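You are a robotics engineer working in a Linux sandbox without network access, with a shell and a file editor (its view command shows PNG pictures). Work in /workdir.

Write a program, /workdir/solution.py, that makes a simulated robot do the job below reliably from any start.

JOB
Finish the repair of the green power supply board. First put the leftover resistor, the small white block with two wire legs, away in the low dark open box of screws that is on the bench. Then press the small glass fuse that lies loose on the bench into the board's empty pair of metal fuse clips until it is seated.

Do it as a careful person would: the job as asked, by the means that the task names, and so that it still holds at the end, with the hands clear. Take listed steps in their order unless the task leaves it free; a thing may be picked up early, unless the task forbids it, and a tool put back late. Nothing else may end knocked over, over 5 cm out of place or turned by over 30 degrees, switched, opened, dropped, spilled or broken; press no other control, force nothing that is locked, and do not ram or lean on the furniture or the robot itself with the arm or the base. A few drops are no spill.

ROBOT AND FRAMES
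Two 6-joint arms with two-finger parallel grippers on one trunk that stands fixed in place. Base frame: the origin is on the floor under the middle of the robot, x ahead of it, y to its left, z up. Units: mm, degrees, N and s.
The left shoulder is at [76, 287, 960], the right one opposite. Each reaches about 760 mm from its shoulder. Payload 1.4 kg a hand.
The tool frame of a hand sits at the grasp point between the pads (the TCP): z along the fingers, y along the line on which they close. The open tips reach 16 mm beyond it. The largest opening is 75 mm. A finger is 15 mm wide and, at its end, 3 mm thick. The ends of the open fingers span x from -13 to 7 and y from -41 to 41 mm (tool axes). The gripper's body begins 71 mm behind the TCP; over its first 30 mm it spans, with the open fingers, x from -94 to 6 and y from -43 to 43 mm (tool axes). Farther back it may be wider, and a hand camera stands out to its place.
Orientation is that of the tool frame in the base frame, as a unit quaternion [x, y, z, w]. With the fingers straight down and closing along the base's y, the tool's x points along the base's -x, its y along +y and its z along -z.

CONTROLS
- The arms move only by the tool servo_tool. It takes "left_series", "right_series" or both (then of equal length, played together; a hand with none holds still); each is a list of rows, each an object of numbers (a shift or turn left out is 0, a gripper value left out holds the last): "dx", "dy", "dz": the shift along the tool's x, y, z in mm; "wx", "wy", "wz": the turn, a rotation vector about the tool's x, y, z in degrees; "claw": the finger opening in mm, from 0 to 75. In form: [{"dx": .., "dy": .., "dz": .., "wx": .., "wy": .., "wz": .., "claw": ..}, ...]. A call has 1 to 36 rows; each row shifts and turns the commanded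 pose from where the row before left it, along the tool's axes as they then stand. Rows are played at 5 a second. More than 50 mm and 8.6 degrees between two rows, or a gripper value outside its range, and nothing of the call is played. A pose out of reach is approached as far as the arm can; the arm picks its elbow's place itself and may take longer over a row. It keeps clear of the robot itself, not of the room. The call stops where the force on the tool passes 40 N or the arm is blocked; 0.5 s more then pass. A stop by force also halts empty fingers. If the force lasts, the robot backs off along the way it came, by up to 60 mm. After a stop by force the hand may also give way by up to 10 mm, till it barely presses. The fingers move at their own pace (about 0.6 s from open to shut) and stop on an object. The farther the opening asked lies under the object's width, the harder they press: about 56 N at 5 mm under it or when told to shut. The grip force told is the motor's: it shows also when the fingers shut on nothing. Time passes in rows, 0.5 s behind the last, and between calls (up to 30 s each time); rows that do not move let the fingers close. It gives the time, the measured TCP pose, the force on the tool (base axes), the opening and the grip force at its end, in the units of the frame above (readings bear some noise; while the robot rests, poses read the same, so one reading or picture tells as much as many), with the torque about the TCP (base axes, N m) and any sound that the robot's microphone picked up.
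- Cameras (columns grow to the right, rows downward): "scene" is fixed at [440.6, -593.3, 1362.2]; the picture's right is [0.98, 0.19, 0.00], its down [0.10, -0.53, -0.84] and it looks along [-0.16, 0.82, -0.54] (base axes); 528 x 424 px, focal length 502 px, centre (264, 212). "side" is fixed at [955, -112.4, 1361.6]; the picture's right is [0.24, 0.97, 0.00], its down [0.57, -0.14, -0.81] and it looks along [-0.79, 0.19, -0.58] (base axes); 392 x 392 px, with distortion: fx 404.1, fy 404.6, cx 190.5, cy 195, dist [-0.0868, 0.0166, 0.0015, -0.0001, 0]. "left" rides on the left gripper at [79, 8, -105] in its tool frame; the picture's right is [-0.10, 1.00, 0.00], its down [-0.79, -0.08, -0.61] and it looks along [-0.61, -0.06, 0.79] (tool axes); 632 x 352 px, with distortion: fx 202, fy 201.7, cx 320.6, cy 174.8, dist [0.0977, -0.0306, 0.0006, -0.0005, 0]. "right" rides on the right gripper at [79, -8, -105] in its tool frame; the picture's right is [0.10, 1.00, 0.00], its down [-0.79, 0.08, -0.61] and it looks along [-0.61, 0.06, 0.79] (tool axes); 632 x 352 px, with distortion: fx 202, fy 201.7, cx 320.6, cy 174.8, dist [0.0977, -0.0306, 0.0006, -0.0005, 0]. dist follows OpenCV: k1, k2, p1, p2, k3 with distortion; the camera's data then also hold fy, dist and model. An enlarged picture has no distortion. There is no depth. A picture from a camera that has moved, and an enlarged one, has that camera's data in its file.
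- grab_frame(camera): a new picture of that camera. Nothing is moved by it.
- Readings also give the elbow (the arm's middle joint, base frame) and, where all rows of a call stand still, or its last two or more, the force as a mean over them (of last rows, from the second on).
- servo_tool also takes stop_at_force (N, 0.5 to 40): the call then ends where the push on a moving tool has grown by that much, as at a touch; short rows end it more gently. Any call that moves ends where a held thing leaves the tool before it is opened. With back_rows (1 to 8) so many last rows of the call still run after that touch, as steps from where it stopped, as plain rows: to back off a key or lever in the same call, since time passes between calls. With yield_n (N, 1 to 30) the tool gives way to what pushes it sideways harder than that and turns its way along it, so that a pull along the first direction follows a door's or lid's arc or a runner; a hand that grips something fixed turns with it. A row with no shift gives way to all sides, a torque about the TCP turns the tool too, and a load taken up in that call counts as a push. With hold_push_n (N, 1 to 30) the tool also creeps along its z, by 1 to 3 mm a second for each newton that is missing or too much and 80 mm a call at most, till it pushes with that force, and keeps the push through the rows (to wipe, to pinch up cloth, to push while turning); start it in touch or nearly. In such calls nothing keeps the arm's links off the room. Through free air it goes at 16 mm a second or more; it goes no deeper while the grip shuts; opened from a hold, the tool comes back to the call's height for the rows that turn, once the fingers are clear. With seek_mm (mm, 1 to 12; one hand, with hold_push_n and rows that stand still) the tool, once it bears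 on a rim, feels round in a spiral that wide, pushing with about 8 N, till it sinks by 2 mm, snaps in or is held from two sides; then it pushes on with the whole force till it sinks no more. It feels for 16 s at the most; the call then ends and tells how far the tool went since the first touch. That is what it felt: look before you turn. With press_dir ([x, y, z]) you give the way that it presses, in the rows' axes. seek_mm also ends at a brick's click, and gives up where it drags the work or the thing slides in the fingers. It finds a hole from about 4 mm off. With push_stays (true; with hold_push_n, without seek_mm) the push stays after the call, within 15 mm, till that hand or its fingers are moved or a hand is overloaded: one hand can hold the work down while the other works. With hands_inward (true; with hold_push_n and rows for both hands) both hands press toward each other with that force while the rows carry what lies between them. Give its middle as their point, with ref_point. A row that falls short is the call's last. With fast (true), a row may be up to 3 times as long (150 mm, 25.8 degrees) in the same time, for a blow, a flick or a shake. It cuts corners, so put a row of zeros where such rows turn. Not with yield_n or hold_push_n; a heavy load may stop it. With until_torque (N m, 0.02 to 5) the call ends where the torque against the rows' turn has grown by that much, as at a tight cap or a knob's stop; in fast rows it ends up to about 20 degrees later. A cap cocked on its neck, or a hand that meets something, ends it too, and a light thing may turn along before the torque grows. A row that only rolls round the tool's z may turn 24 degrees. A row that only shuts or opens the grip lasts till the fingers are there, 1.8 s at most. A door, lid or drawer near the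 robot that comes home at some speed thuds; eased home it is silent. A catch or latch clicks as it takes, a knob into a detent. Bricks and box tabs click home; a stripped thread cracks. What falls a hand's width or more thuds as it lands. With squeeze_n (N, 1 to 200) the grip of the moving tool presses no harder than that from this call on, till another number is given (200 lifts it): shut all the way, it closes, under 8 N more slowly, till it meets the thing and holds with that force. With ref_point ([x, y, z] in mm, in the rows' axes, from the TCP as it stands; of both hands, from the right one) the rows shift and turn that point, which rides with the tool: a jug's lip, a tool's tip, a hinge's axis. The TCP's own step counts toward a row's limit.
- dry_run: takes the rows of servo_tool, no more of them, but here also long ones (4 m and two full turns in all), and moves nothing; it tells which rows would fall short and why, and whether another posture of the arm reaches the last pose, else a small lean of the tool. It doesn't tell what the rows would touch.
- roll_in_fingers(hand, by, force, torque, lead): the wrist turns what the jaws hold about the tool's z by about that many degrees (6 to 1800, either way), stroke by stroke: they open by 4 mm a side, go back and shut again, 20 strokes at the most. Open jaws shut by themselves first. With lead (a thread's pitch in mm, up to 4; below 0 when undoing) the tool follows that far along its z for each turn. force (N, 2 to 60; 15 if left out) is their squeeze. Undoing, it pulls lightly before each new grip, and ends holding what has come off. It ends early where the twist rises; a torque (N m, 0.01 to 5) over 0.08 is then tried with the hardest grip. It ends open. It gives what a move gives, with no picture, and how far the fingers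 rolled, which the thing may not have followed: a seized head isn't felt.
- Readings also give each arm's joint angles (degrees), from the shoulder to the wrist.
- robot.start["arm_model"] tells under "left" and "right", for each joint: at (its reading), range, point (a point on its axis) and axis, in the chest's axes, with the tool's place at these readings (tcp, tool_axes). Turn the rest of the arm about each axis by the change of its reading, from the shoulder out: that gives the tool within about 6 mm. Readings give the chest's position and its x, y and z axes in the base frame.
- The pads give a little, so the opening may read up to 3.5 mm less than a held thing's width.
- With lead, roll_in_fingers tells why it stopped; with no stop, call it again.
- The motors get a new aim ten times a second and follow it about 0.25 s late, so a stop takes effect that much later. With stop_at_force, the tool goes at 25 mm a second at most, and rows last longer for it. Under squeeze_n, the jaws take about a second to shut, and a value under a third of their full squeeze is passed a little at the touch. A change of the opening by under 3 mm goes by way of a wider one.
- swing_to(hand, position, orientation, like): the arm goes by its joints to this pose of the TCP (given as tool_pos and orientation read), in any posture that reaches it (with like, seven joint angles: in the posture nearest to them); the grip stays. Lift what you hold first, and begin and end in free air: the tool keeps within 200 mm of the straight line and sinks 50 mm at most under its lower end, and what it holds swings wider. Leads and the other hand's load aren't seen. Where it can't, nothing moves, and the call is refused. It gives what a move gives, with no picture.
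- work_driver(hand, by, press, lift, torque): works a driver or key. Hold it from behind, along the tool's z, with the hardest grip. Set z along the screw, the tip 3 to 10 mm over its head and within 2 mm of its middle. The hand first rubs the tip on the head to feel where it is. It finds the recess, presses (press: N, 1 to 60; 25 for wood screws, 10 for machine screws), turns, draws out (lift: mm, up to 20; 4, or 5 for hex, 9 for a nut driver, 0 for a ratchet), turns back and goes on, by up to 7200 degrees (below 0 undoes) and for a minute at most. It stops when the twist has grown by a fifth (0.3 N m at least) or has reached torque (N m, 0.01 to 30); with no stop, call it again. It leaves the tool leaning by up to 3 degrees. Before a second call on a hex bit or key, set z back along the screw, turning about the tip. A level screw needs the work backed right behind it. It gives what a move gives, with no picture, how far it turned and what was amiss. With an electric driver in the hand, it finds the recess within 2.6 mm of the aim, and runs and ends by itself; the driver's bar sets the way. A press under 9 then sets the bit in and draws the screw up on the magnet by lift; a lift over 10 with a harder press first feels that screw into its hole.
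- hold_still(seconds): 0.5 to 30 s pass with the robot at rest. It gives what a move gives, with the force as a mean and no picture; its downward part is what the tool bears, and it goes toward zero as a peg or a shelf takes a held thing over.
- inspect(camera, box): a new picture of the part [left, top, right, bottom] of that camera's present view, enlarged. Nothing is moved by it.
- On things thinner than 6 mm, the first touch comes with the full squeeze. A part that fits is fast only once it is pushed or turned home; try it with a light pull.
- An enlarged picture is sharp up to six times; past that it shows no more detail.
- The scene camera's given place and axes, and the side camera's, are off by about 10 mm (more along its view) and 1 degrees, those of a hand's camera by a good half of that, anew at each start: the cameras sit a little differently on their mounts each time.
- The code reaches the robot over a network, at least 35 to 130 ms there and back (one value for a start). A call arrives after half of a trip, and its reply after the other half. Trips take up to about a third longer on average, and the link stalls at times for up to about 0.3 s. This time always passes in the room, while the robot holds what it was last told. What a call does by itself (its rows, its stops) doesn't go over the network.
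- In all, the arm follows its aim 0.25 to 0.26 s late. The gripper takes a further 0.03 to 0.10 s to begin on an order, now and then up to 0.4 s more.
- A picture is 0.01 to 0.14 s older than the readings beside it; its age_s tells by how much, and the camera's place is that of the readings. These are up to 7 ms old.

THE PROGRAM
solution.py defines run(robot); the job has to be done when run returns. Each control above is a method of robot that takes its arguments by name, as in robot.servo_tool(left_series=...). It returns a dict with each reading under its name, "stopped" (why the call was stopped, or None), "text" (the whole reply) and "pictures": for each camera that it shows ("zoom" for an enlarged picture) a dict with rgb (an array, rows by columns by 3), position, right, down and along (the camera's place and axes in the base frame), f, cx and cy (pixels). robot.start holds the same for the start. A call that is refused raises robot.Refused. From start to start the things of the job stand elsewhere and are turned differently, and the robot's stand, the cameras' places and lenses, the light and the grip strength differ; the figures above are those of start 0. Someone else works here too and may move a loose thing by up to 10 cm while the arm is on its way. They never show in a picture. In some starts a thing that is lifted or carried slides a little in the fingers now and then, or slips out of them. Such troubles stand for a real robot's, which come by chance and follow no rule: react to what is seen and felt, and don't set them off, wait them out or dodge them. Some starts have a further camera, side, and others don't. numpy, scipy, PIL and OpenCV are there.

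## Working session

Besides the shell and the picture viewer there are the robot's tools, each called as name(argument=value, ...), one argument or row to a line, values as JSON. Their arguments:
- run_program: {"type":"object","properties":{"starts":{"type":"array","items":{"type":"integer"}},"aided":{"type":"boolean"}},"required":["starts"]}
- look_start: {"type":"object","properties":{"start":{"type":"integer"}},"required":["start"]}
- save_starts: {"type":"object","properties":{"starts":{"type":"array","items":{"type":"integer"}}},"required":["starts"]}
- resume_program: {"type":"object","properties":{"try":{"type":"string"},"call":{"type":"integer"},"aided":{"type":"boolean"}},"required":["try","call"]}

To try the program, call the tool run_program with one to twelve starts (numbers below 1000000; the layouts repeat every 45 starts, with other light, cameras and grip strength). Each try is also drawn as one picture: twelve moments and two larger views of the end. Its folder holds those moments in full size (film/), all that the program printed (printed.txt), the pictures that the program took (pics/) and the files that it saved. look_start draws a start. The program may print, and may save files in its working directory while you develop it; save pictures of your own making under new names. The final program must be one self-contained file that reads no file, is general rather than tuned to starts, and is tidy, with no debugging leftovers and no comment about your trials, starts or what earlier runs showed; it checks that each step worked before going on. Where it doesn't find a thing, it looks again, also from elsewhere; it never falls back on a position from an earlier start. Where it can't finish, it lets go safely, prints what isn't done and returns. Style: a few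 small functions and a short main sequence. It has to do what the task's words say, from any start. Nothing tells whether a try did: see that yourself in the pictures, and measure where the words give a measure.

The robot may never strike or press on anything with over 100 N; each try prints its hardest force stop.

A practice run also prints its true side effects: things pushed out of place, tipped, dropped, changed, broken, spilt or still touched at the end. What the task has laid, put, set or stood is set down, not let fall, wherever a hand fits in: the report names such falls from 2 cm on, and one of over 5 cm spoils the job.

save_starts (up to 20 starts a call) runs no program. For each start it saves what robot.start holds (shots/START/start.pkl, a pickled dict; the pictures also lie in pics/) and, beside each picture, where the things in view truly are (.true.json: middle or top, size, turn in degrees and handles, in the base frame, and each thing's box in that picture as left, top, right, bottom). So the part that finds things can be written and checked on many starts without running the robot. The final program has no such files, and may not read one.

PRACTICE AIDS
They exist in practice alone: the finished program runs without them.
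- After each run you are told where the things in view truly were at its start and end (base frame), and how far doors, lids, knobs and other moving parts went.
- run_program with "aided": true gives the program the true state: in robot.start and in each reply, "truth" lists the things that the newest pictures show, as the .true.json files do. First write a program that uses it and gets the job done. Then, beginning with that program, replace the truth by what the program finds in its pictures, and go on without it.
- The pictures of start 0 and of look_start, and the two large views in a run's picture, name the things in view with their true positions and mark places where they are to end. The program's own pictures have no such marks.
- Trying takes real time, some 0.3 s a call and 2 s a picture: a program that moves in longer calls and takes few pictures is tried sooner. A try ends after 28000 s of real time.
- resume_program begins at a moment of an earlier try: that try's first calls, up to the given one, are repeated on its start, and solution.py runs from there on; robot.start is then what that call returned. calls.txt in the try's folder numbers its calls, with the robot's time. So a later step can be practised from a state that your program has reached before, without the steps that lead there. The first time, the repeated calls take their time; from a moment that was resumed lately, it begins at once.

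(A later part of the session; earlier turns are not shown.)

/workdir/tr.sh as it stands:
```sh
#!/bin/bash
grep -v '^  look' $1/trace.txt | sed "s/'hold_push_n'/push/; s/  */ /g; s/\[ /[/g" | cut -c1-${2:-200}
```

resume_program(
  try="runs/021_start2",
  call=235,
  aided=true,
)

```text
start 2: the program ran to its end; ended at 200 s after 66 calls; force stops 0; side effects: none; picture: runs/025_start2/film.png
truly, at the start (base frame, mm): power resistor middle [306.0, 55.0, 784.0], turned 178.0 degrees; box of wood screws middle [408.0, 285.0, 806.0], turned 94.0 degrees; power supply board middle [485.0, 24.0, 813.0], turned 32.0 degrees; glass fuse middle [390.0, -130.0, 783.0], turned -90.0 degrees; fan rotor middle [482.0, 29.0, 797.0], turned to -0.0 degrees (shut 0.0, open 360.0); board wire middle [590.0, 34.0, 790.0]; board wire middle [593.0, 25.0, 790.0]
truly, at the end (base frame, mm): box of wood screws middle [408.0, 285.0, 806.0], turned 94.0 degrees; power supply board middle [482.0, 21.0, 813.0], turned 29.0 degrees; glass fuse middle [519.0, -9.0, 819.0], turned -151.0 degrees; fan rotor middle [479.0, 26.0, 797.0], turned to 0.4 degrees (shut 0.0, open 360.0); board wire middle [591.0, 18.0, 790.0]; board wire middle [590.0, 27.0, 790.0]; air gun hose middle [677.0, -56.0, 811.0]; iron cord middle [702.0, -161.0, 788.0]; air heat knob middle [766.0, 86.0, 848.0], turned to 0.0 degrees (shut 0.0, open 270.0); air flow knob middle [784.0, 39.0, 848.0], turned to 135.0 degrees (shut 0.0, open 270.0); iron heat knob middle [801.0, -8.0, 848.0], turned to 0.0 degrees (shut 0.0, open 270.0); air switch middle [786.0, 61.0, 809.0], turned to -12.0 degrees (shut -12.0, open 12.0); iron switch middle [800.0, 24.0, 809.0], turned to -12.0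 degrees (shut -12.0, open 12.0); right bench drawer middle [481.0, -325.0, 666.0], slid to 0.0 (shut 0.0, open 300.0); alcohol spray bottle trigger middle [849.0, -150.0, 960.0], turned to -0.0 degrees (shut 0.0, open 20.0); hot air gun middle [900.0, -37.0, 896.0], turned 21.0 degrees
truly, parts that move: fan rotor turns from 0 (shut) to 360 (open) degrees: -0 at the start, -0 to 0.4 on the way, 0.4 at the end; air heat knob turns from 0 (shut) to 270 (open) degrees: 0 at the start, 0 to 0 on the way, 0 at the end; air flow knob turns from 0 (shut) to 270 (open) degrees: 135 at the start, 135 to 135 on the way, 135 at the end; air switch turns from -12 (shut) to 12 (open) degrees: -12 at the start, -12 to -12 on the way, -12 at the end; iron heat knob turns from 0 (shut) to 270 (open) degrees: 0 at the start, 0 to 0 on the way, 0 at the end; iron switch turns from -12 (shut) to 12 (open) degrees: -12 at the start, -12 to -12 on the way, -12 at the end; right bench drawer slides from 0 (shut) to 300 (open) mm: 0 at the start, 0 to 0 on the way, 0 at the end; alcohol spray bottle trigger turns from 0 (shut) to 20 (open) degrees: -0 at the start, -0 to -0 on the way, -0 at the end
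```

```bash
cd /workdir; ./tr.sh runs/025_start2 260 | grep -E "^AT|heard|FUSE|!!" | cut -c1-170
```

```text
AT 0 [0.2 0.4 7.5] ([522.0, -5.0, 819.0], -148.0, 45) [3.3 1.9 2.3] False
AT 1.5 [0.6 0.4 7.4] ([522.0, -5.0, 819.0], -148.0, 45) [4.4 2.6 2.6] False
AT 1.5 [1.5 0.5 7.2] ([523.0, -4.0, 819.0], -148.0, 44) [5.5 4. 4.9] False
AT 1.5 [2.2 0.5 7.2] ([523.0, -4.0, 819.0], -148.0, 44) [5.4 3.5 3.1] False
AT 1.5 [2.9 0.7 7.1] ([524.0, -3.0, 819.0], -148.0, 43) [6.7 3.4 4.6] False
AT -1.5 [2.9 0.8 6.4] ([524.0, -3.0, 819.0], -147.0, 44) [8.8 5.2 2.9] False
AT -1.5 [2.8 0.8 6.4] ([524.0, -3.0, 819.0], -147.0, 45) [5. 3.2 3.6] False
AT -1.5 [2.6 0.6 6.5] ([524.0, -3.0, 819.0], -147.0, 45) [9.9 5.8 2.5] False
AT -1.5 [2.6 0.6 6.3] ([524.0, -3.0, 818.0], -147.0, 45) [6.4 4.4 3.8] False
AT -1.5 [2.5 0.6 6.4] ([524.0, -3.0, 818.0], -147.0, 45) [5.4 3.5 3.3] False
AT -1.5 [2.4 0.5 6.5] ([524.0, -3.0, 819.0], -147.0, 46) [7. 4.9 1.8] False
AT -1.5 [2.5 0.3 6.4] ([524.0, -4.0, 818.0], -147.0, 46) [5.3 4.6 3.5] False
AT -1.5 [2.4 0.1 6.4] ([524.0, -4.0, 819.0], -147.0, 47) [6.3 5.5 4.2] False
AT -1.5 [2.3 -0.1 6.5] ([524.0, -4.0, 819.0], -147.0, 49) [5.5 4.9 3. ] False
AT 1.5 [2.2 -0.1 6.5] ([524.0, -4.0, 819.0], -148.0, 49) [6.1 5.1 2.9] False
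AT 1.5 [2.2 -0.1 6.4] ([524.0, -4.0, 818.0], -148.0, 48) [5.6 4.4 4.7] False
AT 1.5 [1.8 -0.1 6.4] ([524.0, -4.0, 819.0], -148.0, 47) [5.5 5.3 2.8] False
AT 1.5 [1.8 -0. 6.3] ([524.0, -4.0, 818.0], -148.0, 47) [7. 3.7 3.8] False
AT 1.5 [1.8 0. 6.3] ([524.0, -4.0, 818.0], -148.0, 47) [6.4 3.8 3.2] False
FUSE at [3.8 0. 4.6] 0.75 ([519.0, -9.0, 819.0], -151.0, 46) snapped False
```

```bash
cd /workdir; ls; cat build.sh; wc -l src/*.py; cat src/a_base.py src/b_vision.py
```

```text
ba.pkl
ba.py
ba2.py
build.sh
canon.pkl
canon.py
clr.py
clr2.py
dots.npy
dyn.py
dyn2.py
dyn3.py
ed.py
kin.py
lib0.py
logs.py
mont.py
off.py
ortho.py
pics
runs
shots
show.py
show2.py
solution.py
src
start0
t2.py
t3.py
t4.py
t5.py
t6.py
t7.py
t8.py
t9.py
table.py
tb.py
tb2.py
tb3.py
tg.py
tg2.py
tr.sh
tv.py
tv2.py
tv3.py
tv4.py
v
vis0.py
wire.py
#!/bin/bash
# build.sh part... : solution.py = core + parts
cd /workdir; cat src/a_base.py src/b_vision.py src/c_board.py src/d_arm.py src/e_things.py src/f_job.py > solution.py
for p in "$@"; do cat src/$p.py >> solution.py; done
python -c "import solution" ; rm -f trace.txt
   56 src/a_base.py
  171 src/b_vision.py
   73 src/c_board.py
  151 src/d_arm.py
   82 src/e_things.py
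  167 src/f_job.py
   12 src/find_old.py
   65 src/hooks.py
   17 src/resume.py
   16 src/x1.py
  103 src/x2.py
   25 src/x3.py
  121 src/x4.py
   12 src/x5.py
 1071 total
"""Put the leftover resistor into the box of screws, then seat the fuse in the board's clips.

Lengths are in mm, angles in degrees, poses are 4 x 4 matrices in the base frame. The arms'
readings are only roughly true, so each target is measured again from the hand that works on it.
"""
import re

import cv2
import numpy as np
from numpy.linalg import inv, norm
from scipy.optimize import least_squares
from scipy.spatial import cKDTree
from scipy.spatial.transform import Rotation

BENCH = 780.0                       # height of the bench top
UP = np.array([0.0, 0.0, 1.0])
DOWN = np.diag([-1.0, 1.0, -1.0])   # fingers straight down, camera toward the robot
TIP = np.array([7.0, 0.0, 16.0])    # between the pads' corners next to the camera (tool axes)
RANDOM = np.random.default_rng(0)


class Trouble(Exception):
    """A step did not work out."""


def turn(x=0.0, y=0.0, z=0.0):
    return Rotation.from_rotvec([x, y, z], degrees=True).as_matrix()


def angles(rotation):
    return Rotation.from_matrix(rotation).as_rotvec(degrees=True)


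def frame(rotation=np.eye(3), place=(0, 0, 0)):
    pose = np.eye(4)
    pose[:3, :3], pose[:3, 3] = rotation, place
    return pose


def at(pose, points=(0, 0, 0)):
    return np.asarray(points, float) @ pose[:3, :3].T + pose[:3, 3]


def heading(pose):
    return np.degrees(np.arctan2(pose[1, 0], pose[0, 0]))


def nearest(yaw, to):
    """Of the two headings along an axis, the one nearer to another."""
    return to + (yaw - to + 90) % 180 - 90


def unit(vectors):
    return vectors / norm(vectors, axis=-1, keepdims=True)


# ---------------------------------------------------------------- seeing

class Shape:
    """Point pairs on a thing: (a, b, weight for "a is brighter than b", weight for "a differs from b").

    A shape is placed where one shade of the picture agrees with it best. A cylinder shows its +z side from all round.
    """

    def __init__(self, pairs, shade='red', cylinder=False):
        a, b, brighter, differs = (np.array(column, np.float32) for column in zip(*pairs))
        total = np.abs(brighter).sum() + differs.clip(0).sum()
        self.points, self.brighter, self.differs = np.r_[a, b], brighter / total, differs / total
        self.shade, self.cylinder = shade, cylinder


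def calm_ring(length, width, height):
    ring = [(length * np.cos(a), width * np.sin(a), height) for a in np.radians(range(0, 360, 10))]
    return [(a, b, 0, -1.5) for a, b in zip(ring, ring[1:] + ring[:1])]


def fuse_shape():
    pairs = []
    for d in (.35, .7):
        pairs += [((x * end, (2.6 + d) * side, 0), (x * end, (2.6 - d) * side, 0), .7, .2)
                  for x in (5.6, 6.9, 8.1, 9.4) for end in (-1, 1) for side in (-1, 1)]
        for a in np.radians([-58, -42, -20, 20, 42, 58]):
            y, z = 2.6 * np.sin(a), 2.6 * np.cos(a)
            pairs += [((x + e, y, z), (x - e, y, z), .7, .3) for x, e in ((5, -d), (-5, d), (-10, -d))]
            pairs += [((10 + d, y, -z), (10 - d, y, -z), .7, .2), ((10 + d, y, z), (10 - d, y, z), 0, .4)]
    return pairs


def glass_shape():
    """The fuse over any ground: milky glass between two yellow caps."""
    pairs = []
    for end in (-1, 1):
        for a in np.radians([-45, -28, -12, 12, 28, 45]):
            y, z = 2.6 * np.sin(a), 2.6 * np.cos(a)
            pairs += [((end * (5 - d), y, z), (end * (5 + e), y, z), 1, 0) for d, e in ((.3, .3), (.9, .9), (3, 3.5))]
        pairs += [((x, end * 2, 0), (x, end * 3.3, 0), 1, 0) for x in range(-4, 5, 2)]
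    return pairs


def resistor_shape():
    pairs = []
    for side in (-1, 1):
        for x in np.linspace(-9, 9, 10):
            pairs += [((x, 3.6 * side, 4.5), (x, 1.0 * side, 4.5), 1, 0),
                      ((x, 3.9 * side, 4.5), (x, 5.6 * side, 4.5), .3, .5)]
        pairs += [((10.2 * side, y, 4.5), (11.8 * side, y, 4.5), .3, .5) for y in (-3.8, -2.6, 2.6, 3.8)]
        pairs += [((x * side, 0, 0), (x * side, y, 0), 0, .7) for x in range(16, 27, 2) for y in (-1.5, 1.5)]
    pairs += [((x, 3.8, 4.5), (x, -3.8, 4.5), 0, -2) for x in range(-9, 10, 2)]
    pairs += [((x * end, 2.5, 0), (x * end, -2.5, 0), 0, -2) for x in range(18, 31, 3) for end in (-1, 1)]
    return pairs + calm_ring(33, 16, -4.5)


def box_shape():
    """The thin pale rim round the dark opening, and the dark walls on the bench."""
    rim = [(x, 28 * side, 0, side) for x in np.linspace(-42, 42, 9) for side in (-1, 1)]
    rim += [(51.5 * side, y, side, 0) for y in np.linspace(-22, 22, 13) for side in (-1, 1)]
    steps = (0, 0, -4, 0, 1), (0, 0, 0, -6, 1), (6, -52, -2, -50, .6), (30, -52, -8, 0, .3)
    return [((x + a * u, y + a * v, za), (x + b * u, y + b * v, zb), weight, 0)
            for x, y, u, v in rim for a, za, b, zb, weight in steps]


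def finger_shape(opening):
    """The outline of both dark fingertips against the bench, about TIP."""
    outline = [((0, y, z), UP) for y, z in ((.3, -.85), (.7, -.8), (1.9, 0), (2.3, 0))]
    outline += [((x, 0, -.9), (0, -1, 0)) for x in (-.5, -2, -4, -6, -8, -10)]
    outline += [((0, 2.9 - .172 * z, z), (0, 1, 0)) for z in (-2, -4, -7, -10, -13, -17)]
    return [((point + np.multiply(out, gap) + (0, opening / 2, 0)) * (1, side, 1),
             (point - np.multiply(out, min(gap, 1)) + (0, opening / 2, 0)) * (1, side, 1), 1, 0)
            for point, out in outline for side in (-1, 1) for gap in (.25, 2.5)]


FUSE, BARE_FUSE = Shape(fuse_shape() + calm_ring(15, 7.5, 0), 'blue', True), Shape(fuse_shape(), 'blue', True)
GLASS, RESISTOR, BOX = Shape(glass_shape(), 'cool', True), Shape(resistor_shape()), Shape(box_shape(), 'thick')


class View:
    """An enlarged picture from a hand camera."""

    def __init__(self, picture, camera):
        self.rgb = picture['rgb'].astype(np.float32)
        red, green, blue = (np.log(blur(channel, .8) + 8) for channel in cv2.split(self.rgb))
        black = green < cv2.morphologyEx(green, cv2.MORPH_CLOSE, np.ones((31, 31))) - .85
        thick = np.log(blur(cv2.dilate(self.rgb[..., 0], np.ones((5, 5))), .8) + 8)
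        self.shades = dict(red=red, thick=thick, cool=2 * blue - 1.5 * red,
                           blue=np.where(cv2.dilate(np.uint8(black), np.ones((7, 7))), np.nan, blue))
        self.lens = np.array([[picture['f'], 0, picture['cx'] - .5], [0, picture['f'], picture['cy'] - .5], [0, 0, 1]])
        self.camera, self.eye = camera, at(camera)
        self.matrix = self.lens @ inv(camera)[:3]

    def flat(self, plane, size, scale):
        """The picture laid onto a plane around its origin, and the map from its pixels to ours."""
        grid = [[1 / scale, 0, -size[0] / 2], [0, 1 / scale, -size[1] / 2], [0, 0, 1]]
        warp = (self.matrix @ plane)[:, [0, 1, 3]] @ grid
        return cv2.warpPerspective(self.rgb, warp, (int(size[0] * scale), int(size[1] * scale)),
                                   flags=cv2.INTER_LINEAR | cv2.WARP_INVERSE_MAP), warp

    def on_level(self, pose, height):
        """A seen pose, moved along its line of sight to a known height and laid flat."""
        ray = at(pose) - self.eye
        return frame(turn(z=heading(pose)), self.eye + ray * (height - self.eye[2]) / ray[2])

    def agreement(self, model, rotations, places):
        if model.cylinder:
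            axis, toward = rotations[..., 0], self.eye - places
            axis = axis * np.sign((axis * toward).sum(1, keepdims=True))
            across = unit(np.cross(toward, axis))
            rotations = np.stack([axis, across, np.cross(axis, across)], -1)
        seen = (self.matrix[:, :3] @ rotations).astype(np.float32) @ model.points.T
        seen += ((places - self.eye) @ self.matrix[:, :3].T)[..., None]
        shade = cv2.remap(self.shades[model.shade], seen[:, 0] / seen[:, 2], seen[:, 1] / seen[:, 2],
                          cv2.INTER_LINEAR, borderValue=np.nan)
        step = np.nan_to_num(np.subtract(*np.hsplit(shade, 2)))
        step /= np.abs(step) + .12
        return step @ model.brighter + step ** 2 @ model.differs

    def fit(self, model, guess, across, depth, turns):
        """The best pose of a shape within these spreads about a guess, and how well it agrees."""
        ray = unit(at(guess) - self.eye)
        side = unit(np.cross(ray, self.camera[:3, 1]))
        spread = np.r_[across, across, depth, turns]

        def poses(trials):
            turned = Rotation.from_euler('xyz', trials[:, 3:] * spread[3:], degrees=True).as_matrix()
            return guess[:3, :3] @ turned, at(guess) + trials[:, :3] * spread[:3] @ [side, np.cross(ray, side), ray]

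        trials = RANDOM.uniform(-1, 1, (6000, 6))
        for shrink in np.geomspace(.3, .01, 12):
            marks = self.agreement(model, *poses(trials)) - .01 * (trials[:, 2:5] ** 2).sum(1)
            best = trials[np.argsort(-marks)[:25]]
            first, second, third = best[RANDOM.integers(25, size=(3, 500))]
            trials = np.r_[best, first + .5 * (second - third) + RANDOM.normal(0, shrink, (500, 6))].clip(-1.2, 1.2)
        rotations, places = poses(best[:1])
        return frame(rotations[0], places[0]), marks.max()


def spots(view, height, measure, count):
    """The places at this height over the work area where a measure of the picture peaks."""
    plane, size = frame(place=(450, 0, height)), (400, 1000)
    image, _ = view.flat(plane, size, 1)
    inside = cv2.erode(np.uint8(image.sum(2) > 0), np.ones((5, 5)))
    white = np.percentile(image[inside > 0], 90, axis=0)
    marks = measure(*(image / white).transpose(2, 0, 1), inside) * inside
    y, x = np.nonzero((marks == cv2.dilate(marks, np.ones((21, 21)))) & (marks > 0))
    return [at(plane, (x[i] - size[0] / 2, y[i] - size[1] / 2, 0)) for i in np.argsort(-marks[y, x])[:count]]


def blur(image, sigma):
    return cv2.GaussianBlur(np.float32(image), (0, 0), sigma)


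def lone_speck(red, green, blue, inside):
    """Fine detail on the pale bench, away from anything big that is dark or coloured."""
    dark = green < np.maximum(.38, .55 * cv2.morphologyEx(green, cv2.MORPH_CLOSE, np.ones((9, 9))))
    _, labels, sizes, _ = cv2.connectedComponentsWithStats(np.uint8(dark | (red > 1.3 * green) | (green > 1.15 * red)))
    clutter = np.uint8((sizes[:, 2:4].max(1) > 36)[labels] & (labels > 0))
    free = 1 - cv2.dilate(cv2.morphologyEx(clutter, cv2.MORPH_CLOSE, np.ones((11, 11))), np.ones((5, 5)))
    shade = np.log(blue + .04)
    busy = np.abs(blur(shade, .7) - blur(shade, 2)) * free
    return free * (blur(busy, 5) - 1.5 * blur(busy, 14)) * blur(free, 20) ** 4


def dark_patch(red, green, blue, inside):
    """A grey-black area about as big as the box, with no green near it."""
    dark = (green < .55) & (red < 1.25 * green) & (green < 1.12 * red) & (inside > 0)
    return blur(dark, 22) - .7 * blur(dark, 60) - 3 * blur(green > 1.2 * red + .01, 30) - .1
```

```bash
cd /workdir; cat src/c_board.py src/d_arm.py
```

```text
# The pale solder dots of the circuit board. Origin: between the clips on the board's face; x along the fuse.
DOTS = np.array([
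    (-69.01, 37.78), (-67.37, 8.94), (-65.59, 41.50), (-64.01, 7.64), (-61.47, 6.22), (-58.21, 41.44),
    (-53.56, 41.05), (-51.36, 3.81), (-45.99, 34.40), (-45.70, 32.06), (-44.92, -5.70), (-44.60, 67.30),
    (-43.28, 99.27), (-42.27, 81.76), (-38.54, 18.47), (-38.24, 99.28), (-37.96, 83.41), (-37.93, 30.43),
    (-24.98, 103.16), (-23.62, 107.62), (-18.95, -5.12), (-18.50, 18.49), (-11.18, 88.06), (-8.39, 13.06),
    (-4.01, 98.60), (-3.14, -3.57), (6.34, 19.24), (13.49, 85.17), (14.38, 79.29), (23.40, 28.85),
    (25.37, 42.99), (25.84, 6.38), (27.44, 11.98), (27.89, 37.60), (28.56, 92.16), (28.74, 68.09),
    (29.80, 107.14), (30.49, -2.76), (31.22, 97.99), (32.56, 65.22), (33.10, 72.69), (33.37, 14.04),
    (40.08, 23.12)])
BOARD_MIDDLE = frame(place=(-14, 52, 0))
BOARD_HEIGHT = BENCH + 35


def mapped(warp, points):
    return cv2.perspectiveTransform(np.array(points, float).reshape(1, -1, 2), warp)[0]


def round_dots(view, plane, size):
    """The pixels of small pale discs on a plane."""
    image, warp = view.flat(plane, size, 5)
    shade = blur(np.log(image[..., 0] + 8), .8)
    disc = np.float32(5.25 - np.hypot(*np.mgrid[-8:9, -8:9])).clip(0, 1)
    like = np.pad(cv2.matchTemplate(shade, disc, cv2.TM_CCOEFF_NORMED), 8)
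    y, x = np.nonzero((like == cv2.dilate(like, np.ones((7, 7)))) & (like > .7) & (blur(shade, 2) - blur(shade, 6) > .06))
    peaks = [p + (before - after) / (2 * (before + after) - 4 * like[y, x] - 1e-9) for p, before, after in (
        (x, like[y, x - 1], like[y, x + 1]), (y, like[y - 1, x], like[y + 1, x]))]
    return mapped(warp, np.transpose(peaks)[np.argsort(-like[y, x])[:90]]) if len(x) else np.zeros((0, 2))


def match_dots(seen, most_turn, most_shift):
    """Which of DOTS are which of the seen points, by the similarity that explains most of them."""
    known, found = DOTS @ [1, 1j], seen @ [1, 1j]
    i, j = np.nonzero(np.triu(abs(abs(known[:, None] - known) - 27) < 17))
    k, m = np.nonzero(abs(abs(found[:, None] - found) - 29) < 20)
    factors = (found[m] - found[k]) / (known[j] - known[i])[:, None]
    u, v = np.nonzero((abs(abs(factors) - 1) < .08) & (abs(np.angle(factors, deg=True)) <= most_turn))
    shifts = found[k[v]] - factors[u, v] * known[i[u]]
    placed = (factors[u, v, None] * known + shifts[:, None])[abs(shifts) < most_shift]
    if not len(placed):
        return [], []
    gaps, partners = cKDTree(seen).query(np.dstack([placed.real, placed.imag]), distance_upper_bound=1.5)
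    best = (1 - (gaps / 1.5) ** 2).clip(0).sum(1).argmax()
    return np.nonzero(gaps[best] < 1.5)[0], partners[best][gaps[best] < 1.5]


def fit_board(view, guess, most_turn=10, most_shift=25):
    """The pose of the clips from the board's dots, and how many dots agree with it."""
    board, size = guess, (175, 155) if most_turn < 90 else (240, 240)
    for _ in range(2):
        pixels = round_dots(view, board @ BOARD_MIDDLE, size)
        if len(pixels) < 6:
            return guess, 0
        i, j = match_dots(mapped(inv((view.matrix @ board)[:, [0, 1, 3]]), pixels), most_turn, most_shift)
        for gate in (1.5, 1, .6, .35):
            if len(i) < 6:
                return guess, 0
            _, spin, shift = cv2.solvePnP(np.c_[DOTS[i], np.zeros(len(i))], pixels[j], view.lens, None,
                                          flags=cv2.SOLVEPNP_SQPNP)
            spin, shift = cv2.solvePnPRefineLM(np.c_[DOTS[i], np.zeros(len(i))], pixels[j], view.lens, None, spin, shift)
            board = view.camera @ frame(cv2.Rodrigues(spin)[0], shift.ravel())
            seen = mapped(inv((view.matrix @ board)[:, [0, 1, 3]]), pixels)
            i, j = np.nonzero(norm(DOTS[:, None] - seen, axis=2) < gate)
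        if board[2, 2] < .97:
            return guess, 0
        most_turn, most_shift, size = 3, 3, (175, 155)
    return board, len(i)


def green_patch(red, green, blue, inside):
    return blur(green > 1.2 * red + .01, 30) - .05


# ---------------------------------------------------------------- moving

def told_camera(picture):
    axes = Rotation.from_matrix(np.transpose([picture[key] for key in ('right', 'down', 'along')]))
    return frame(axes.as_matrix(), picture['position'])


def tilts(pose, yaw):
    """Roll, pitch and twist of a hand against one that points straight down at this heading."""
    return Rotation.from_matrix(turn(z=-yaw) @ pose[:3, :3] @ DOWN).as_euler('XYZ', degrees=True)


class Arm:
    JOINTS = [0, 1, 3, 4, 5, 6]

    def __init__(self, robot, side):
        self.robot, self.side, self.out = robot, side, 1 if side == 'left' else -1
        self.held, self.snapped = None, False
        self.model = {key: np.array(value, float) for key, value in robot.start['arm_model'][side].items()}
        self.chest = np.array(robot.start['chest position'])
        self.picture = robot.start['pictures'][side]
        self.read(robot.start)
        self.told_mount = self.mount = inv(self.pose) @ told_camera(self.picture)

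    def read(self, reply):
        self.pose = frame(Rotation.from_quat(reply[self.side + '_orientation']).as_matrix(),
                          reply[self.side + '_tool_pos'])
        self.joints = np.array(reply[self.side + '_joint angles'])[self.JOINTS]
        self.opening = reply[self.side + '_opening']
        for sound in re.findall(r'\b(snap|pop)\b', reply['text']):
            self.snapped = sound == 'snap'
        return reply

    @property
    def tip(self):
        return at(self.pose, TIP)

    def look(self, point, zoom):
        """An enlarged picture about a point."""
        picture = self.picture
        lens = np.array([[picture['f'], 0, picture['cx']], [0, picture['f'], picture['cy']], [0, 0, 1]])
        ray = at(inv(self.pose @ self.mount), point)
        ray[2] = max(ray[2], .6 * norm(ray[:2]))
        middle = cv2.projectPoints(ray[None], np.zeros(3), np.zeros(3), lens, np.array(picture['dist']))[0].ravel()
        size = np.array(picture['rgb'].shape[1::-1])
        half = size / zoom / 2
        middle = middle.clip(half, size - half)
        reply = self.robot.inspect(camera=self.side, box=np.r_[middle - half, middle + half].tolist())
        self.pose = told_camera(reply['pictures']['zoom']) @ inv(self.told_mount)
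        return View(reply['pictures']['zoom'], self.pose @ self.mount)

    def forward(self, joints):
        """The tool's pose at these joint angles."""
        model = self.model
        rotation, place = model['tool_axes'].T, model['tcp']
        for i, angle in reversed(list(zip(self.JOINTS, joints))):
            swing = cv2.Rodrigues(unit(model['axis'][i]) * np.radians(angle - model['at'][i]))[0]
            rotation, place = swing @ rotation, swing @ (place - model['point'][i]) + model['point'][i]
        return frame(rotation, place + self.chest)

    def solve(self, place, yaw, lean, point=TIP, lean_weight=.02, roll_weight=.03):
        """Joints that put a point of the hand at a place, as near as they can to a heading and lean."""
        def misfit(joints):
            pose = self.forward(joints)
            roll, pitch, twist = tilts(pose, yaw)
            return np.r_[at(pose, point) - place, roll_weight * roll, lean_weight * (pitch + lean), twist]

        low, high = self.model['range'][self.JOINTS].T
        swivel = np.degrees(np.arctan2(*(place - self.model['point'][0])[1::-1]))
        wrist, sense = np.clip((swivel - yaw + 180) % 360 - 180, -100, 100), self.model['axis'][0, 2]
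        result = least_squares(misfit, [sense * swivel, 50, 50, 65, 90, sense * wrist], bounds=(low + 5, high - 5),
                               max_nfev=40)
        return result.x, norm(result.fun)

    def play(self, poses, claw=None, **options):
        rows = []
        for before, after in zip([self.pose] + poses, poses):
            step = inv(before) @ after
            rows.append(dict(zip(('dx', 'dy', 'dz', 'wx', 'wy', 'wz'), map(float, np.r_[at(step), angles(step[:3, :3])]))))
            if claw is not None:
                rows[-1]['claw'] = claw
        for first in range(0, len(rows), 36):
            reply = self.read(self.robot.servo_tool(**{self.side + '_series': rows[first:first + 36]}, **options))
            if self.held is not None and self.opening < 2.5:
                self.held = None
                raise Trouble('the part slipped out of the fingers')
            if reply['stopped']:
                raise Trouble(reply['stopped'])

    def move(self, goal, pace=25, **options):
        """Go straight to a pose, pace mm a row."""
        shift, spin = at(goal) - at(self.pose), angles(goal[:3, :3] @ self.pose[:3, :3].T)
        count = int(max(norm(shift) / pace, norm(spin) / 6)) + 1
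        return self.play([frame(turn(*spin * part) @ self.pose[:3, :3], at(self.pose) + shift * part)
                          for part in np.linspace(0, 1, count + 1)[1:]], **options)

    def shift(self, offset, **options):
        return self.move(frame(place=offset) @ self.pose, **options)

    def travel(self, joints, **options):
        """Go to a posture joint by joint, never lower than its lower end."""
        goal = self.forward(joints)
        for count in range(1, 80):
            poses = [self.forward(step) for step in np.linspace(self.joints, joints, count + 1)[1:]]
            for pose in poses:
                pose[2, 3] = max(pose[2, 3], min(goal[2, 3], self.pose[2, 3]))
            steps = [inv(before) @ after for before, after in zip([self.pose] + poses, poses)]
            if all(norm(at(step)) < 35 and norm(angles(step[:3, :3])) < 8 for step in steps):
                break
        return self.play(poses, **options)

    def go(self, place, yaw, lean, point=TIP, **options):
        self.travel(self.solve(np.array(place, float), yaw, lean, point)[0], **options)

    def easiest(self, place, yaws, lean):
        """The heading that the arm can best take there, and the lean that it then has."""
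        postures = [(*self.solve(place, yaw, lean), yaw) for yaw in yaws]
        joints, _, yaw = min(postures, key=lambda posture: posture[1] + abs(posture[0][5]) / 300)
        return yaw, -tilts(self.forward(joints), yaw)[1]

    def grip(self, claw, **options):
        self.play([self.pose] * 4, claw=claw, **options)

    def press(self, force, seconds):
        self.play([self.pose] * int(5 * seconds), hold_push_n=force, press_dir=(-self.pose[2, :3]).tolist())

    def lift(self, height):
        for _ in range(8):
            if self.tip[2] < height - 4:
                self.shift(UP * max(height - self.tip[2], 8))

    def rise(self):
        """Straight up out of whatever is round the fingers, then over everything, leaning if need be."""
        self.lift(BENCH + 75)
        if self.tip[2] < BENCH + 105:
            yaw = heading(self.pose @ frame(DOWN))
            self.go(np.r_[self.tip[:2], BENCH + 120], yaw, -tilts(self.pose, yaw)[1])

    def lower(self, error, gap):
        """Step down to a gap over a target, steering by error(). The joints' play allows no step back up."""
        aim = self.tip[2]
        while self.tip[2] < aim + 25:
            miss = error()
            if -miss[2] < gap:
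                return
            step = np.clip((-miss[2] - gap) / 4, 3, 12)
            self.shift(np.r_[.6 * miss[:2], -step])
            aim -= step
        raise Trouble('something is in the way of the hand')
```

```bash
cd /workdir; cat src/e_things.py src/f_job.py; cat src/hooks.py src/resume.py src/x5.py
```

```text
# ---------------------------------------------------------------- the things

class Thing:
    """Something on the bench, with the pose at which the hand's camera saw it last."""
    VIEWPOINTS = [(0, 0), (50, 70), (50, -70), (-30, 140), (-30, -140), (-70, 0)]

    def __init__(self, arm, name, area):
        self.arm, self.name, self.pose = arm, name, None
        self.viewpoints = list(np.add(area, self.VIEWPOINTS))

    def search(self):
        """Look from one place after another; the next search begins at the next one."""
        for _ in self.viewpoints:
            x, y = self.viewpoints[0]
            self.viewpoints = self.viewpoints[1:] + self.viewpoints[:1]
            self.arm.go((x, y, 970), 0, 10)
            self.pose = self.find(self.arm.look((x + 50, y, BENCH), 2))
            if self.pose is not None:
                return
        raise Trouble(f'the {self.name} is not to be seen')

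    def keep(self, pose, sure):
        if not sure:
            raise Trouble(f'the {self.name} is not where it was')
        self.pose = pose


class Box(Thing):
    def find(self, wide):
        fits = []
        for spot in spots(wide, BENCH + 30, dark_patch, 2):
            view = self.arm.look(spot, 2.5)
            fits += [view.fit(BOX, frame(turn(z=yaw), spot + 22 * UP), 25, 20, (5, 5, 25)) for yaw in range(0, 180, 30)]
        return best_of(fits, .56)

    def track(self, reach=8):
        pose, mark = self.arm.look(at(self.pose), 1.5).fit(BOX, frame(turn(z=heading(self.pose)), at(self.pose)),
                                                         reach, 15, (5, 5, 8))
        self.keep(pose, mark > .4)


class Board(Thing):
    def find(self, wide):
        for spot in spots(wide, BOARD_HEIGHT, green_patch, 2):
            pose, count = fit_board(self.arm.look(spot, 3.5), frame(place=spot) @ inv(BOARD_MIDDLE), 180, 150)
            if count >= 12:
                return pose

    def track(self, reach=25):
        pose, count = fit_board(self.arm.look(at(self.pose, (0, 22, 0)), 2.2), self.pose, 10, reach)
        self.keep(pose, count >= 10)


class Part(Thing):
    """The resistor or the fuse."""

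    def __init__(self, arm, name, area, far, near, radius):
        super().__init__(arm, name, area)
        self.far, self.near, self.radius, self.floor = far, near, radius, BENCH

    def find(self, wide):
        fits = []
        for spot in spots(wide, BENCH + self.radius, lone_speck, 6):
            fits.append(self.arm.look(spot, 6).fit(self.far, frame(place=spot), 9, 25, (0, 5, 90)))
            if fits[-1][1] > .42:
                break
        return best_of(fits, .32 if self.far is FUSE else .2)

    def track(self, reach=5):
        """Close to the fingers and in their shadow, a weak match leaves the pose as it is."""
        close = self.arm.tip[2] < self.floor + 25
        view = self.arm.look(at(self.pose), 4 if reach > 10 or self.radius > 4 else 6)
        pose, mark = view.fit(self.near if close else self.far, self.pose, reach, 15, (0, 6, 3 if close else 10))
        if mark > .3 or not close:
            self.keep(view.on_level(pose, self.floor + self.radius), mark > .2)


def best_of(fits, least):
    pose, mark = max(fits, key=lambda found: found[1], default=(None, 0))
    return pose if mark > least else None


# ---------------------------------------------------------------- the job

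def calibrate(arm):
    """Find where the camera sits on the hand, from the fingertips seen against bare bench."""
    for y in (430, 330, 500):
        arm.go((410, arm.out * y, 885), 0, 0, claw=55)
        view, model = arm.look(arm.tip, 5), Shape(finger_shape(arm.opening))
        tips, _ = view.fit(model, arm.pose @ frame(place=TIP), 16, 22, (0, 0, 2))
        tips, mark = view.fit(model, tips, 1, 2, (0, 0, 1))
        if mark > .78:
            arm.mount = frame(place=TIP) @ inv(tips) @ view.camera
            return
    raise Trouble('the fingertips are not to be seen')


def pick_up(arm, part, lean):
    def error(reach=5):
        part.track(reach)
        return at(part.pose) + turn(z=yaw) @ (-part.radius, 0, -part.radius) - arm.tip

    yaw, _ = arm.easiest(at(part.pose), heading(part.pose) + np.array([0, 180]), lean)
    for height in (110, 55):
        arm.go(at(part.pose) + height * UP, yaw, lean, claw=2 * part.radius + 15)
        part.track(25)
        yaw = nearest(heading(part.pose), yaw)
    for gap in (12, 4, 4):
        arm.lower(error, gap)
        arm.press(3, 2)
        part.floor = arm.tip[2]
        along, across, _ = error(8) @ turn(z=yaw)
        if abs(along) < 2 * part.radius - 3 and abs(across) < 5:
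            break
        arm.lift(part.floor + 20)
    else:
        raise Trouble(f'the fingers do not get round the {part.name}')
    held = inv(arm.pose) @ part.pose
    axis = held[:3, 0] * np.sign(held[0, 0])
    arm.grip(0, squeeze_n=20)
    if abs(arm.opening - 2 * part.radius + 1) > 2:
        arm.grip(2 * part.radius + 12)
        raise Trouble(f'the fingers did not get the {part.name}')
    arm.held = frame(turn(y=-np.degrees(np.arctan2(axis[2], axis[0]))) @ DOWN, at(held) * (1, 0, 1))
    arm.lift(part.floor + 25)


def lay_in_box(arm, box):
    def error():
        box.track()
        return at(box.pose) - at(arm.pose, point)

    point = at(arm.held)
    yaw, _ = arm.easiest(at(box.pose), heading(box.pose) + np.array([0, 180]), 15)
    arm.rise()
    for height in (85, 40):
        arm.go(at(box.pose) + height * UP, yaw, 15, point)
        box.track(25)
        yaw = nearest(heading(box.pose), yaw)
    arm.lower(error, 0)
    arm.press(3, 4.4)
    if arm.tip[2] > box.pose[2, 3] - 12:
        raise Trouble('the resistor does not go down into the box')
    arm.held = None
    arm.grip(18)
    arm.lift(box.pose[2, 3] + 30)
    box.track(15)


def put_away_resistor(arm, box, resistor):
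    box.search()
    if arm.held is None:
        resistor.search()
        pick_up(arm, resistor, 15)
    lay_in_box(arm, box)


def measure_held(arm):
    view, guess = arm.look(at(arm.pose @ arm.held), 6), arm.pose @ arm.held
    seen, mark = view.fit(BARE_FUSE, guess, 3, 0, (0, 6, 2))
    return frame(arm.held[:3, :3], at(inv(arm.pose) @ view.on_level(seen, guess[2, 3])) * (1, 0, 1))


def lay_in_clips(arm, board, yaw, lean):
    def error():
        board.track()
        return to_clips(arm, board, at(arm.held))

    arm.rise()
    for height in (85, 50):
        arm.go(at(board.pose, (0, 0, height)), yaw, lean, at(arm.held))
        board.track(40)
        yaw = nearest(heading(board.pose), yaw)
    arm.lower(error, 25)
    measure_held(arm)
    arm.lower(error, 8.5)
    measure_held(arm)
    arm.held = None
    arm.grip(13)
    arm.lift(arm.tip[2] + 25)


def to_clips(arm, board, point):
    return -turn(z=heading(board.pose)) @ at(inv(board.pose) @ arm.pose, point)


def press_home(arm, board):
    def error():
        board.track()
        return to_clips(arm, board, TIP)

    arm.look(at(board.pose), 6)
    arm.grip(0)
    arm.lower(error, 9.5)
    for force in (3, 8):
        arm.press(force, 2)
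        if arm.snapped:
            break
    arm.lift(arm.tip[2] + 40)
    board.track()
    arm.look(at(board.pose), 6)
    if not arm.snapped:
        raise Trouble('the fuse did not snap in')


def seat_fuse(arm, board, fuse):
    board.search()
    yaw, lean = arm.easiest(at(board.pose, (0, 0, 50)), heading(board.pose) + np.array([0, 180]), 20)
    if arm.held is None:
        fuse.search()
        pick_up(arm, fuse, lean)
        arm.held = measure_held(arm)
    lay_in_clips(arm, board, yaw, lean)
    press_home(arm, board)


def park(arm):
    arm.rise()
    arm.go((250, 400 * arm.out, 1000), 0, 0)


def persist(step, arm, *things):
    """Try a step till it has worked, going up and clear after each failure."""
    for tries_left in reversed(range(4)):
        try:
            return step(arm, *things)
        except Trouble as trouble:
            print(f'{step.__name__}: {trouble}')
            if not tries_left:
                raise
            arm.rise()


def run(robot):
    left, right = Arm(robot, 'left'), Arm(robot, 'right')
    try:
        for arm in (left, right):
            if arm.pose[2, 3] < 950:
                arm.shift((-60, 0, 70))
        park(right)
        calibrate(left)
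        persist(put_away_resistor, left, Box(left, 'box', (440, 220)), Part(left, 'resistor', (390, 150), RESISTOR, RESISTOR, 4.5))
        park(left)
        calibrate(right)
        persist(seat_fuse, right, Board(right, 'board', (410, -80)), Part(right, 'fuse', (410, -170), FUSE, BARE_FUSE, 2.6))
        park(right)
        print('Done.')
    except Trouble as trouble:
        print('Not done:', trouble)


import pickle, sys, time, traceback
np.set_printoptions(precision=1, suppress=True, linewidth=200)
LOG=[];TRUTH={};ARM=[None]
_out=open('trace.txt','w')
def say(*a):
    print(*a,file=_out,flush=True)
def where(k=2):
    f=sys._getframe(k);n=[]
    while f and f.f_code.co_name not in('run','persist','_run'):
        if f.f_code.co_name not in ('error','<listcomp>','play','look','move'): n.append(f.f_code.co_name)
        f=f.f_back
    return '.'.join(n[::-1][-3:])
_read=Arm.read
def read(self,reply):
    self.reply=reply;self.F=np.array(reply[self.side+'_ft_force'])
    for t in reply.get('truth') or []: TRUTH[t['name']]=t
    return _read(self,reply)
Arm.read=read
class Spy:
    def __init__(s,r): s.r=r
    def __getattr__(s,n): return getattr(s.r,n)
    def inspect(s,**k): s.last=s.r.inspect(**k);return s.last
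_look=Arm.look
def look(self,point,zoom):
    if not isinstance(self.robot,Spy): self.robot=Spy(self.robot)
    v=_look(self,point,zoom);r=self.robot.last;ARM[0]=self
    for t in r.get('truth') or []: TRUTH[t['name']]=t
    pic=dict(r['pictures']['zoom']);pic['jpg']=cv2.imencode('.png',pic.pop('rgb'))[1]
    LOG.append(dict(tag=where()+'_'+self.side[0],cam=self.side,pic=pic,pose=self.pose,camera=v.camera,w=self.opening,truth=[t for t in r.get('truth') or [] if any(k in t['name'] for k in('fuse','resistor','screws','supply'))],zoom=zoom,point=point,clock=self.reply['clock'],held=self.held,fits=[]))
    say('  look',len(LOG)-1,LOG[-1]['tag'],np.array(point),zoom,[(t['name'][-5:],t['centre'],t['yaw'],t['tilt']) for t in LOG[-1]['truth']])
    return v
Arm.look=look
_play=Arm.play
def play(self,poses,claw=None,**o):
    p0=at(self.pose)
    try: _play(self,poses,claw,**o)
    finally:
        r=self.reply;o.pop('press_dir',0)
        extra=[l for l in r['text'].split('\n') if not l.startswith(('left_','right_','chest','clock','truth')) and 'joints allow' not in l and l.strip()]
        say('t%.1f'%r['clock'],self.side[0],where(),'d',at(poses[-1])-p0,'got',at(self.pose)-p0,'tip',self.tip,'F',self.F,'w',self.opening,o or '',('STOP '+r['stopped']) if r['stopped'] else '',' '.join(extra)[:300])
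Arm.play=play
_fit=View.fit
def fit(self,model,guess,*a):
    p,m=_fit(self,model,guess,*a);name=[k for k,v in globals().items() if v is model] or ['FINGER']
    LOG[-1]['fits'].append((name[0],guess,a,p,m))
    say('   #%d'%(len(LOG)-1),name[0],'%.2f'%m,at(p),'yaw %.1f'%heading(p),'moved',at(p)-at(guess),'tool',at(inv(ARM[0].pose)@p))
    return p,m
View.fit=fit
_fb=fit_board
def fit_board(view,guess,*a):
    p,n=_fb(view,guess,*a);A=ARM[0];rel=inv(p)@A.pose
    LOG[-1]['fits'].append(('BOARD',guess,a,p,n))
    say('   #%d'%(len(LOG)-1),'BOARD',n,at(p),'yaw %.1f'%heading(p),'tip',at(rel,TIP),'tilts',tilts(rel,nearest(0,heading(rel@frame(DOWN)))  if abs(heading(rel@frame(DOWN)))<90 else 180),*(('fuse',at(rel@A.held),(rel@A.held)[1:3,0]*57.3) if A.held is not None else ()))
    return p,n
_print=print
def print(*a,**k):
    _print(*a,**k)
    if 'file' not in k: _print('!!',*a,file=_out,flush=True)
_run=run
def run(robot):
    try: _run(robot)
    except Exception: print(traceback.format_exc()[-600:])
    finally: pickle.dump(LOG,open('log.pkl','wb'))

def resumed(robot, side, rundir, index):
    """dev: an Arm and the board pose as they were at a look of an earlier try"""
    n=int(rundir.split('start')[-1]);st=pickle.load(open(f'/workdir/shots/{n}/start.pkl','rb'))
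    class R:
        start=st
        def __getattr__(s,k): return getattr(robot,k)
    A=Arm(R(),side);L=pickle.load(open(f'/workdir/runs/{rundir}/log.pkl','rb'));l=L[index]
    A.mount=inv(l['pose'])@l['camera'];A.held=l['held'];A.read(robot.servo_tool(**{side+'_series':[{}]}))
    B=Board(A,'board',(410,-80));B.pose=[f[3] for k in L[:index+1] for f in k['fits'] if f[0]=='BOARD' and f[4]>9][-1]
    return A,B
def tf():
    t=TRUTH.get('glass fuse');return t and (t['centre'],t['yaw'],t['tilt'])
def where_fuse(A,B,reach=8):
    B.track();v=A.look(at(B.pose),6);b=B.pose
    p,m=v.fit(GLASS,b@frame(place=(0,0,4.6)),reach,0,(0,8,8));e=at(inv(b),v.eye);q=at(inv(b)@p);q=e+(q-e)*(4.6-e[2])/(q[2]-e[2])
    say('FUSE at',q,'%.2f'%m,tf(),'snapped',A.snapped);return q

def _run(robot):
    A,B=resumed(robot,'right','021_start2',132)
    def error():
        B.track();return to_clips(A,B,TIP)
    A.lower(error,9)
    R=turn(z=heading(B.pose))
    for dy in [0]+[1.5]*4+[-1.5]*9+[1.5]*5:
        e=error()@R
        A.shift(R@(.6*e[0],dy,-2 if A.F[2]<3.2 or -e[2]>7.4 else 0));e=error()@R;say('AT',dy,-e,tf(),A.F,A.snapped)
        if A.snapped: break
    A.lift(A.tip[2]+35);where_fuse(A,B)
```

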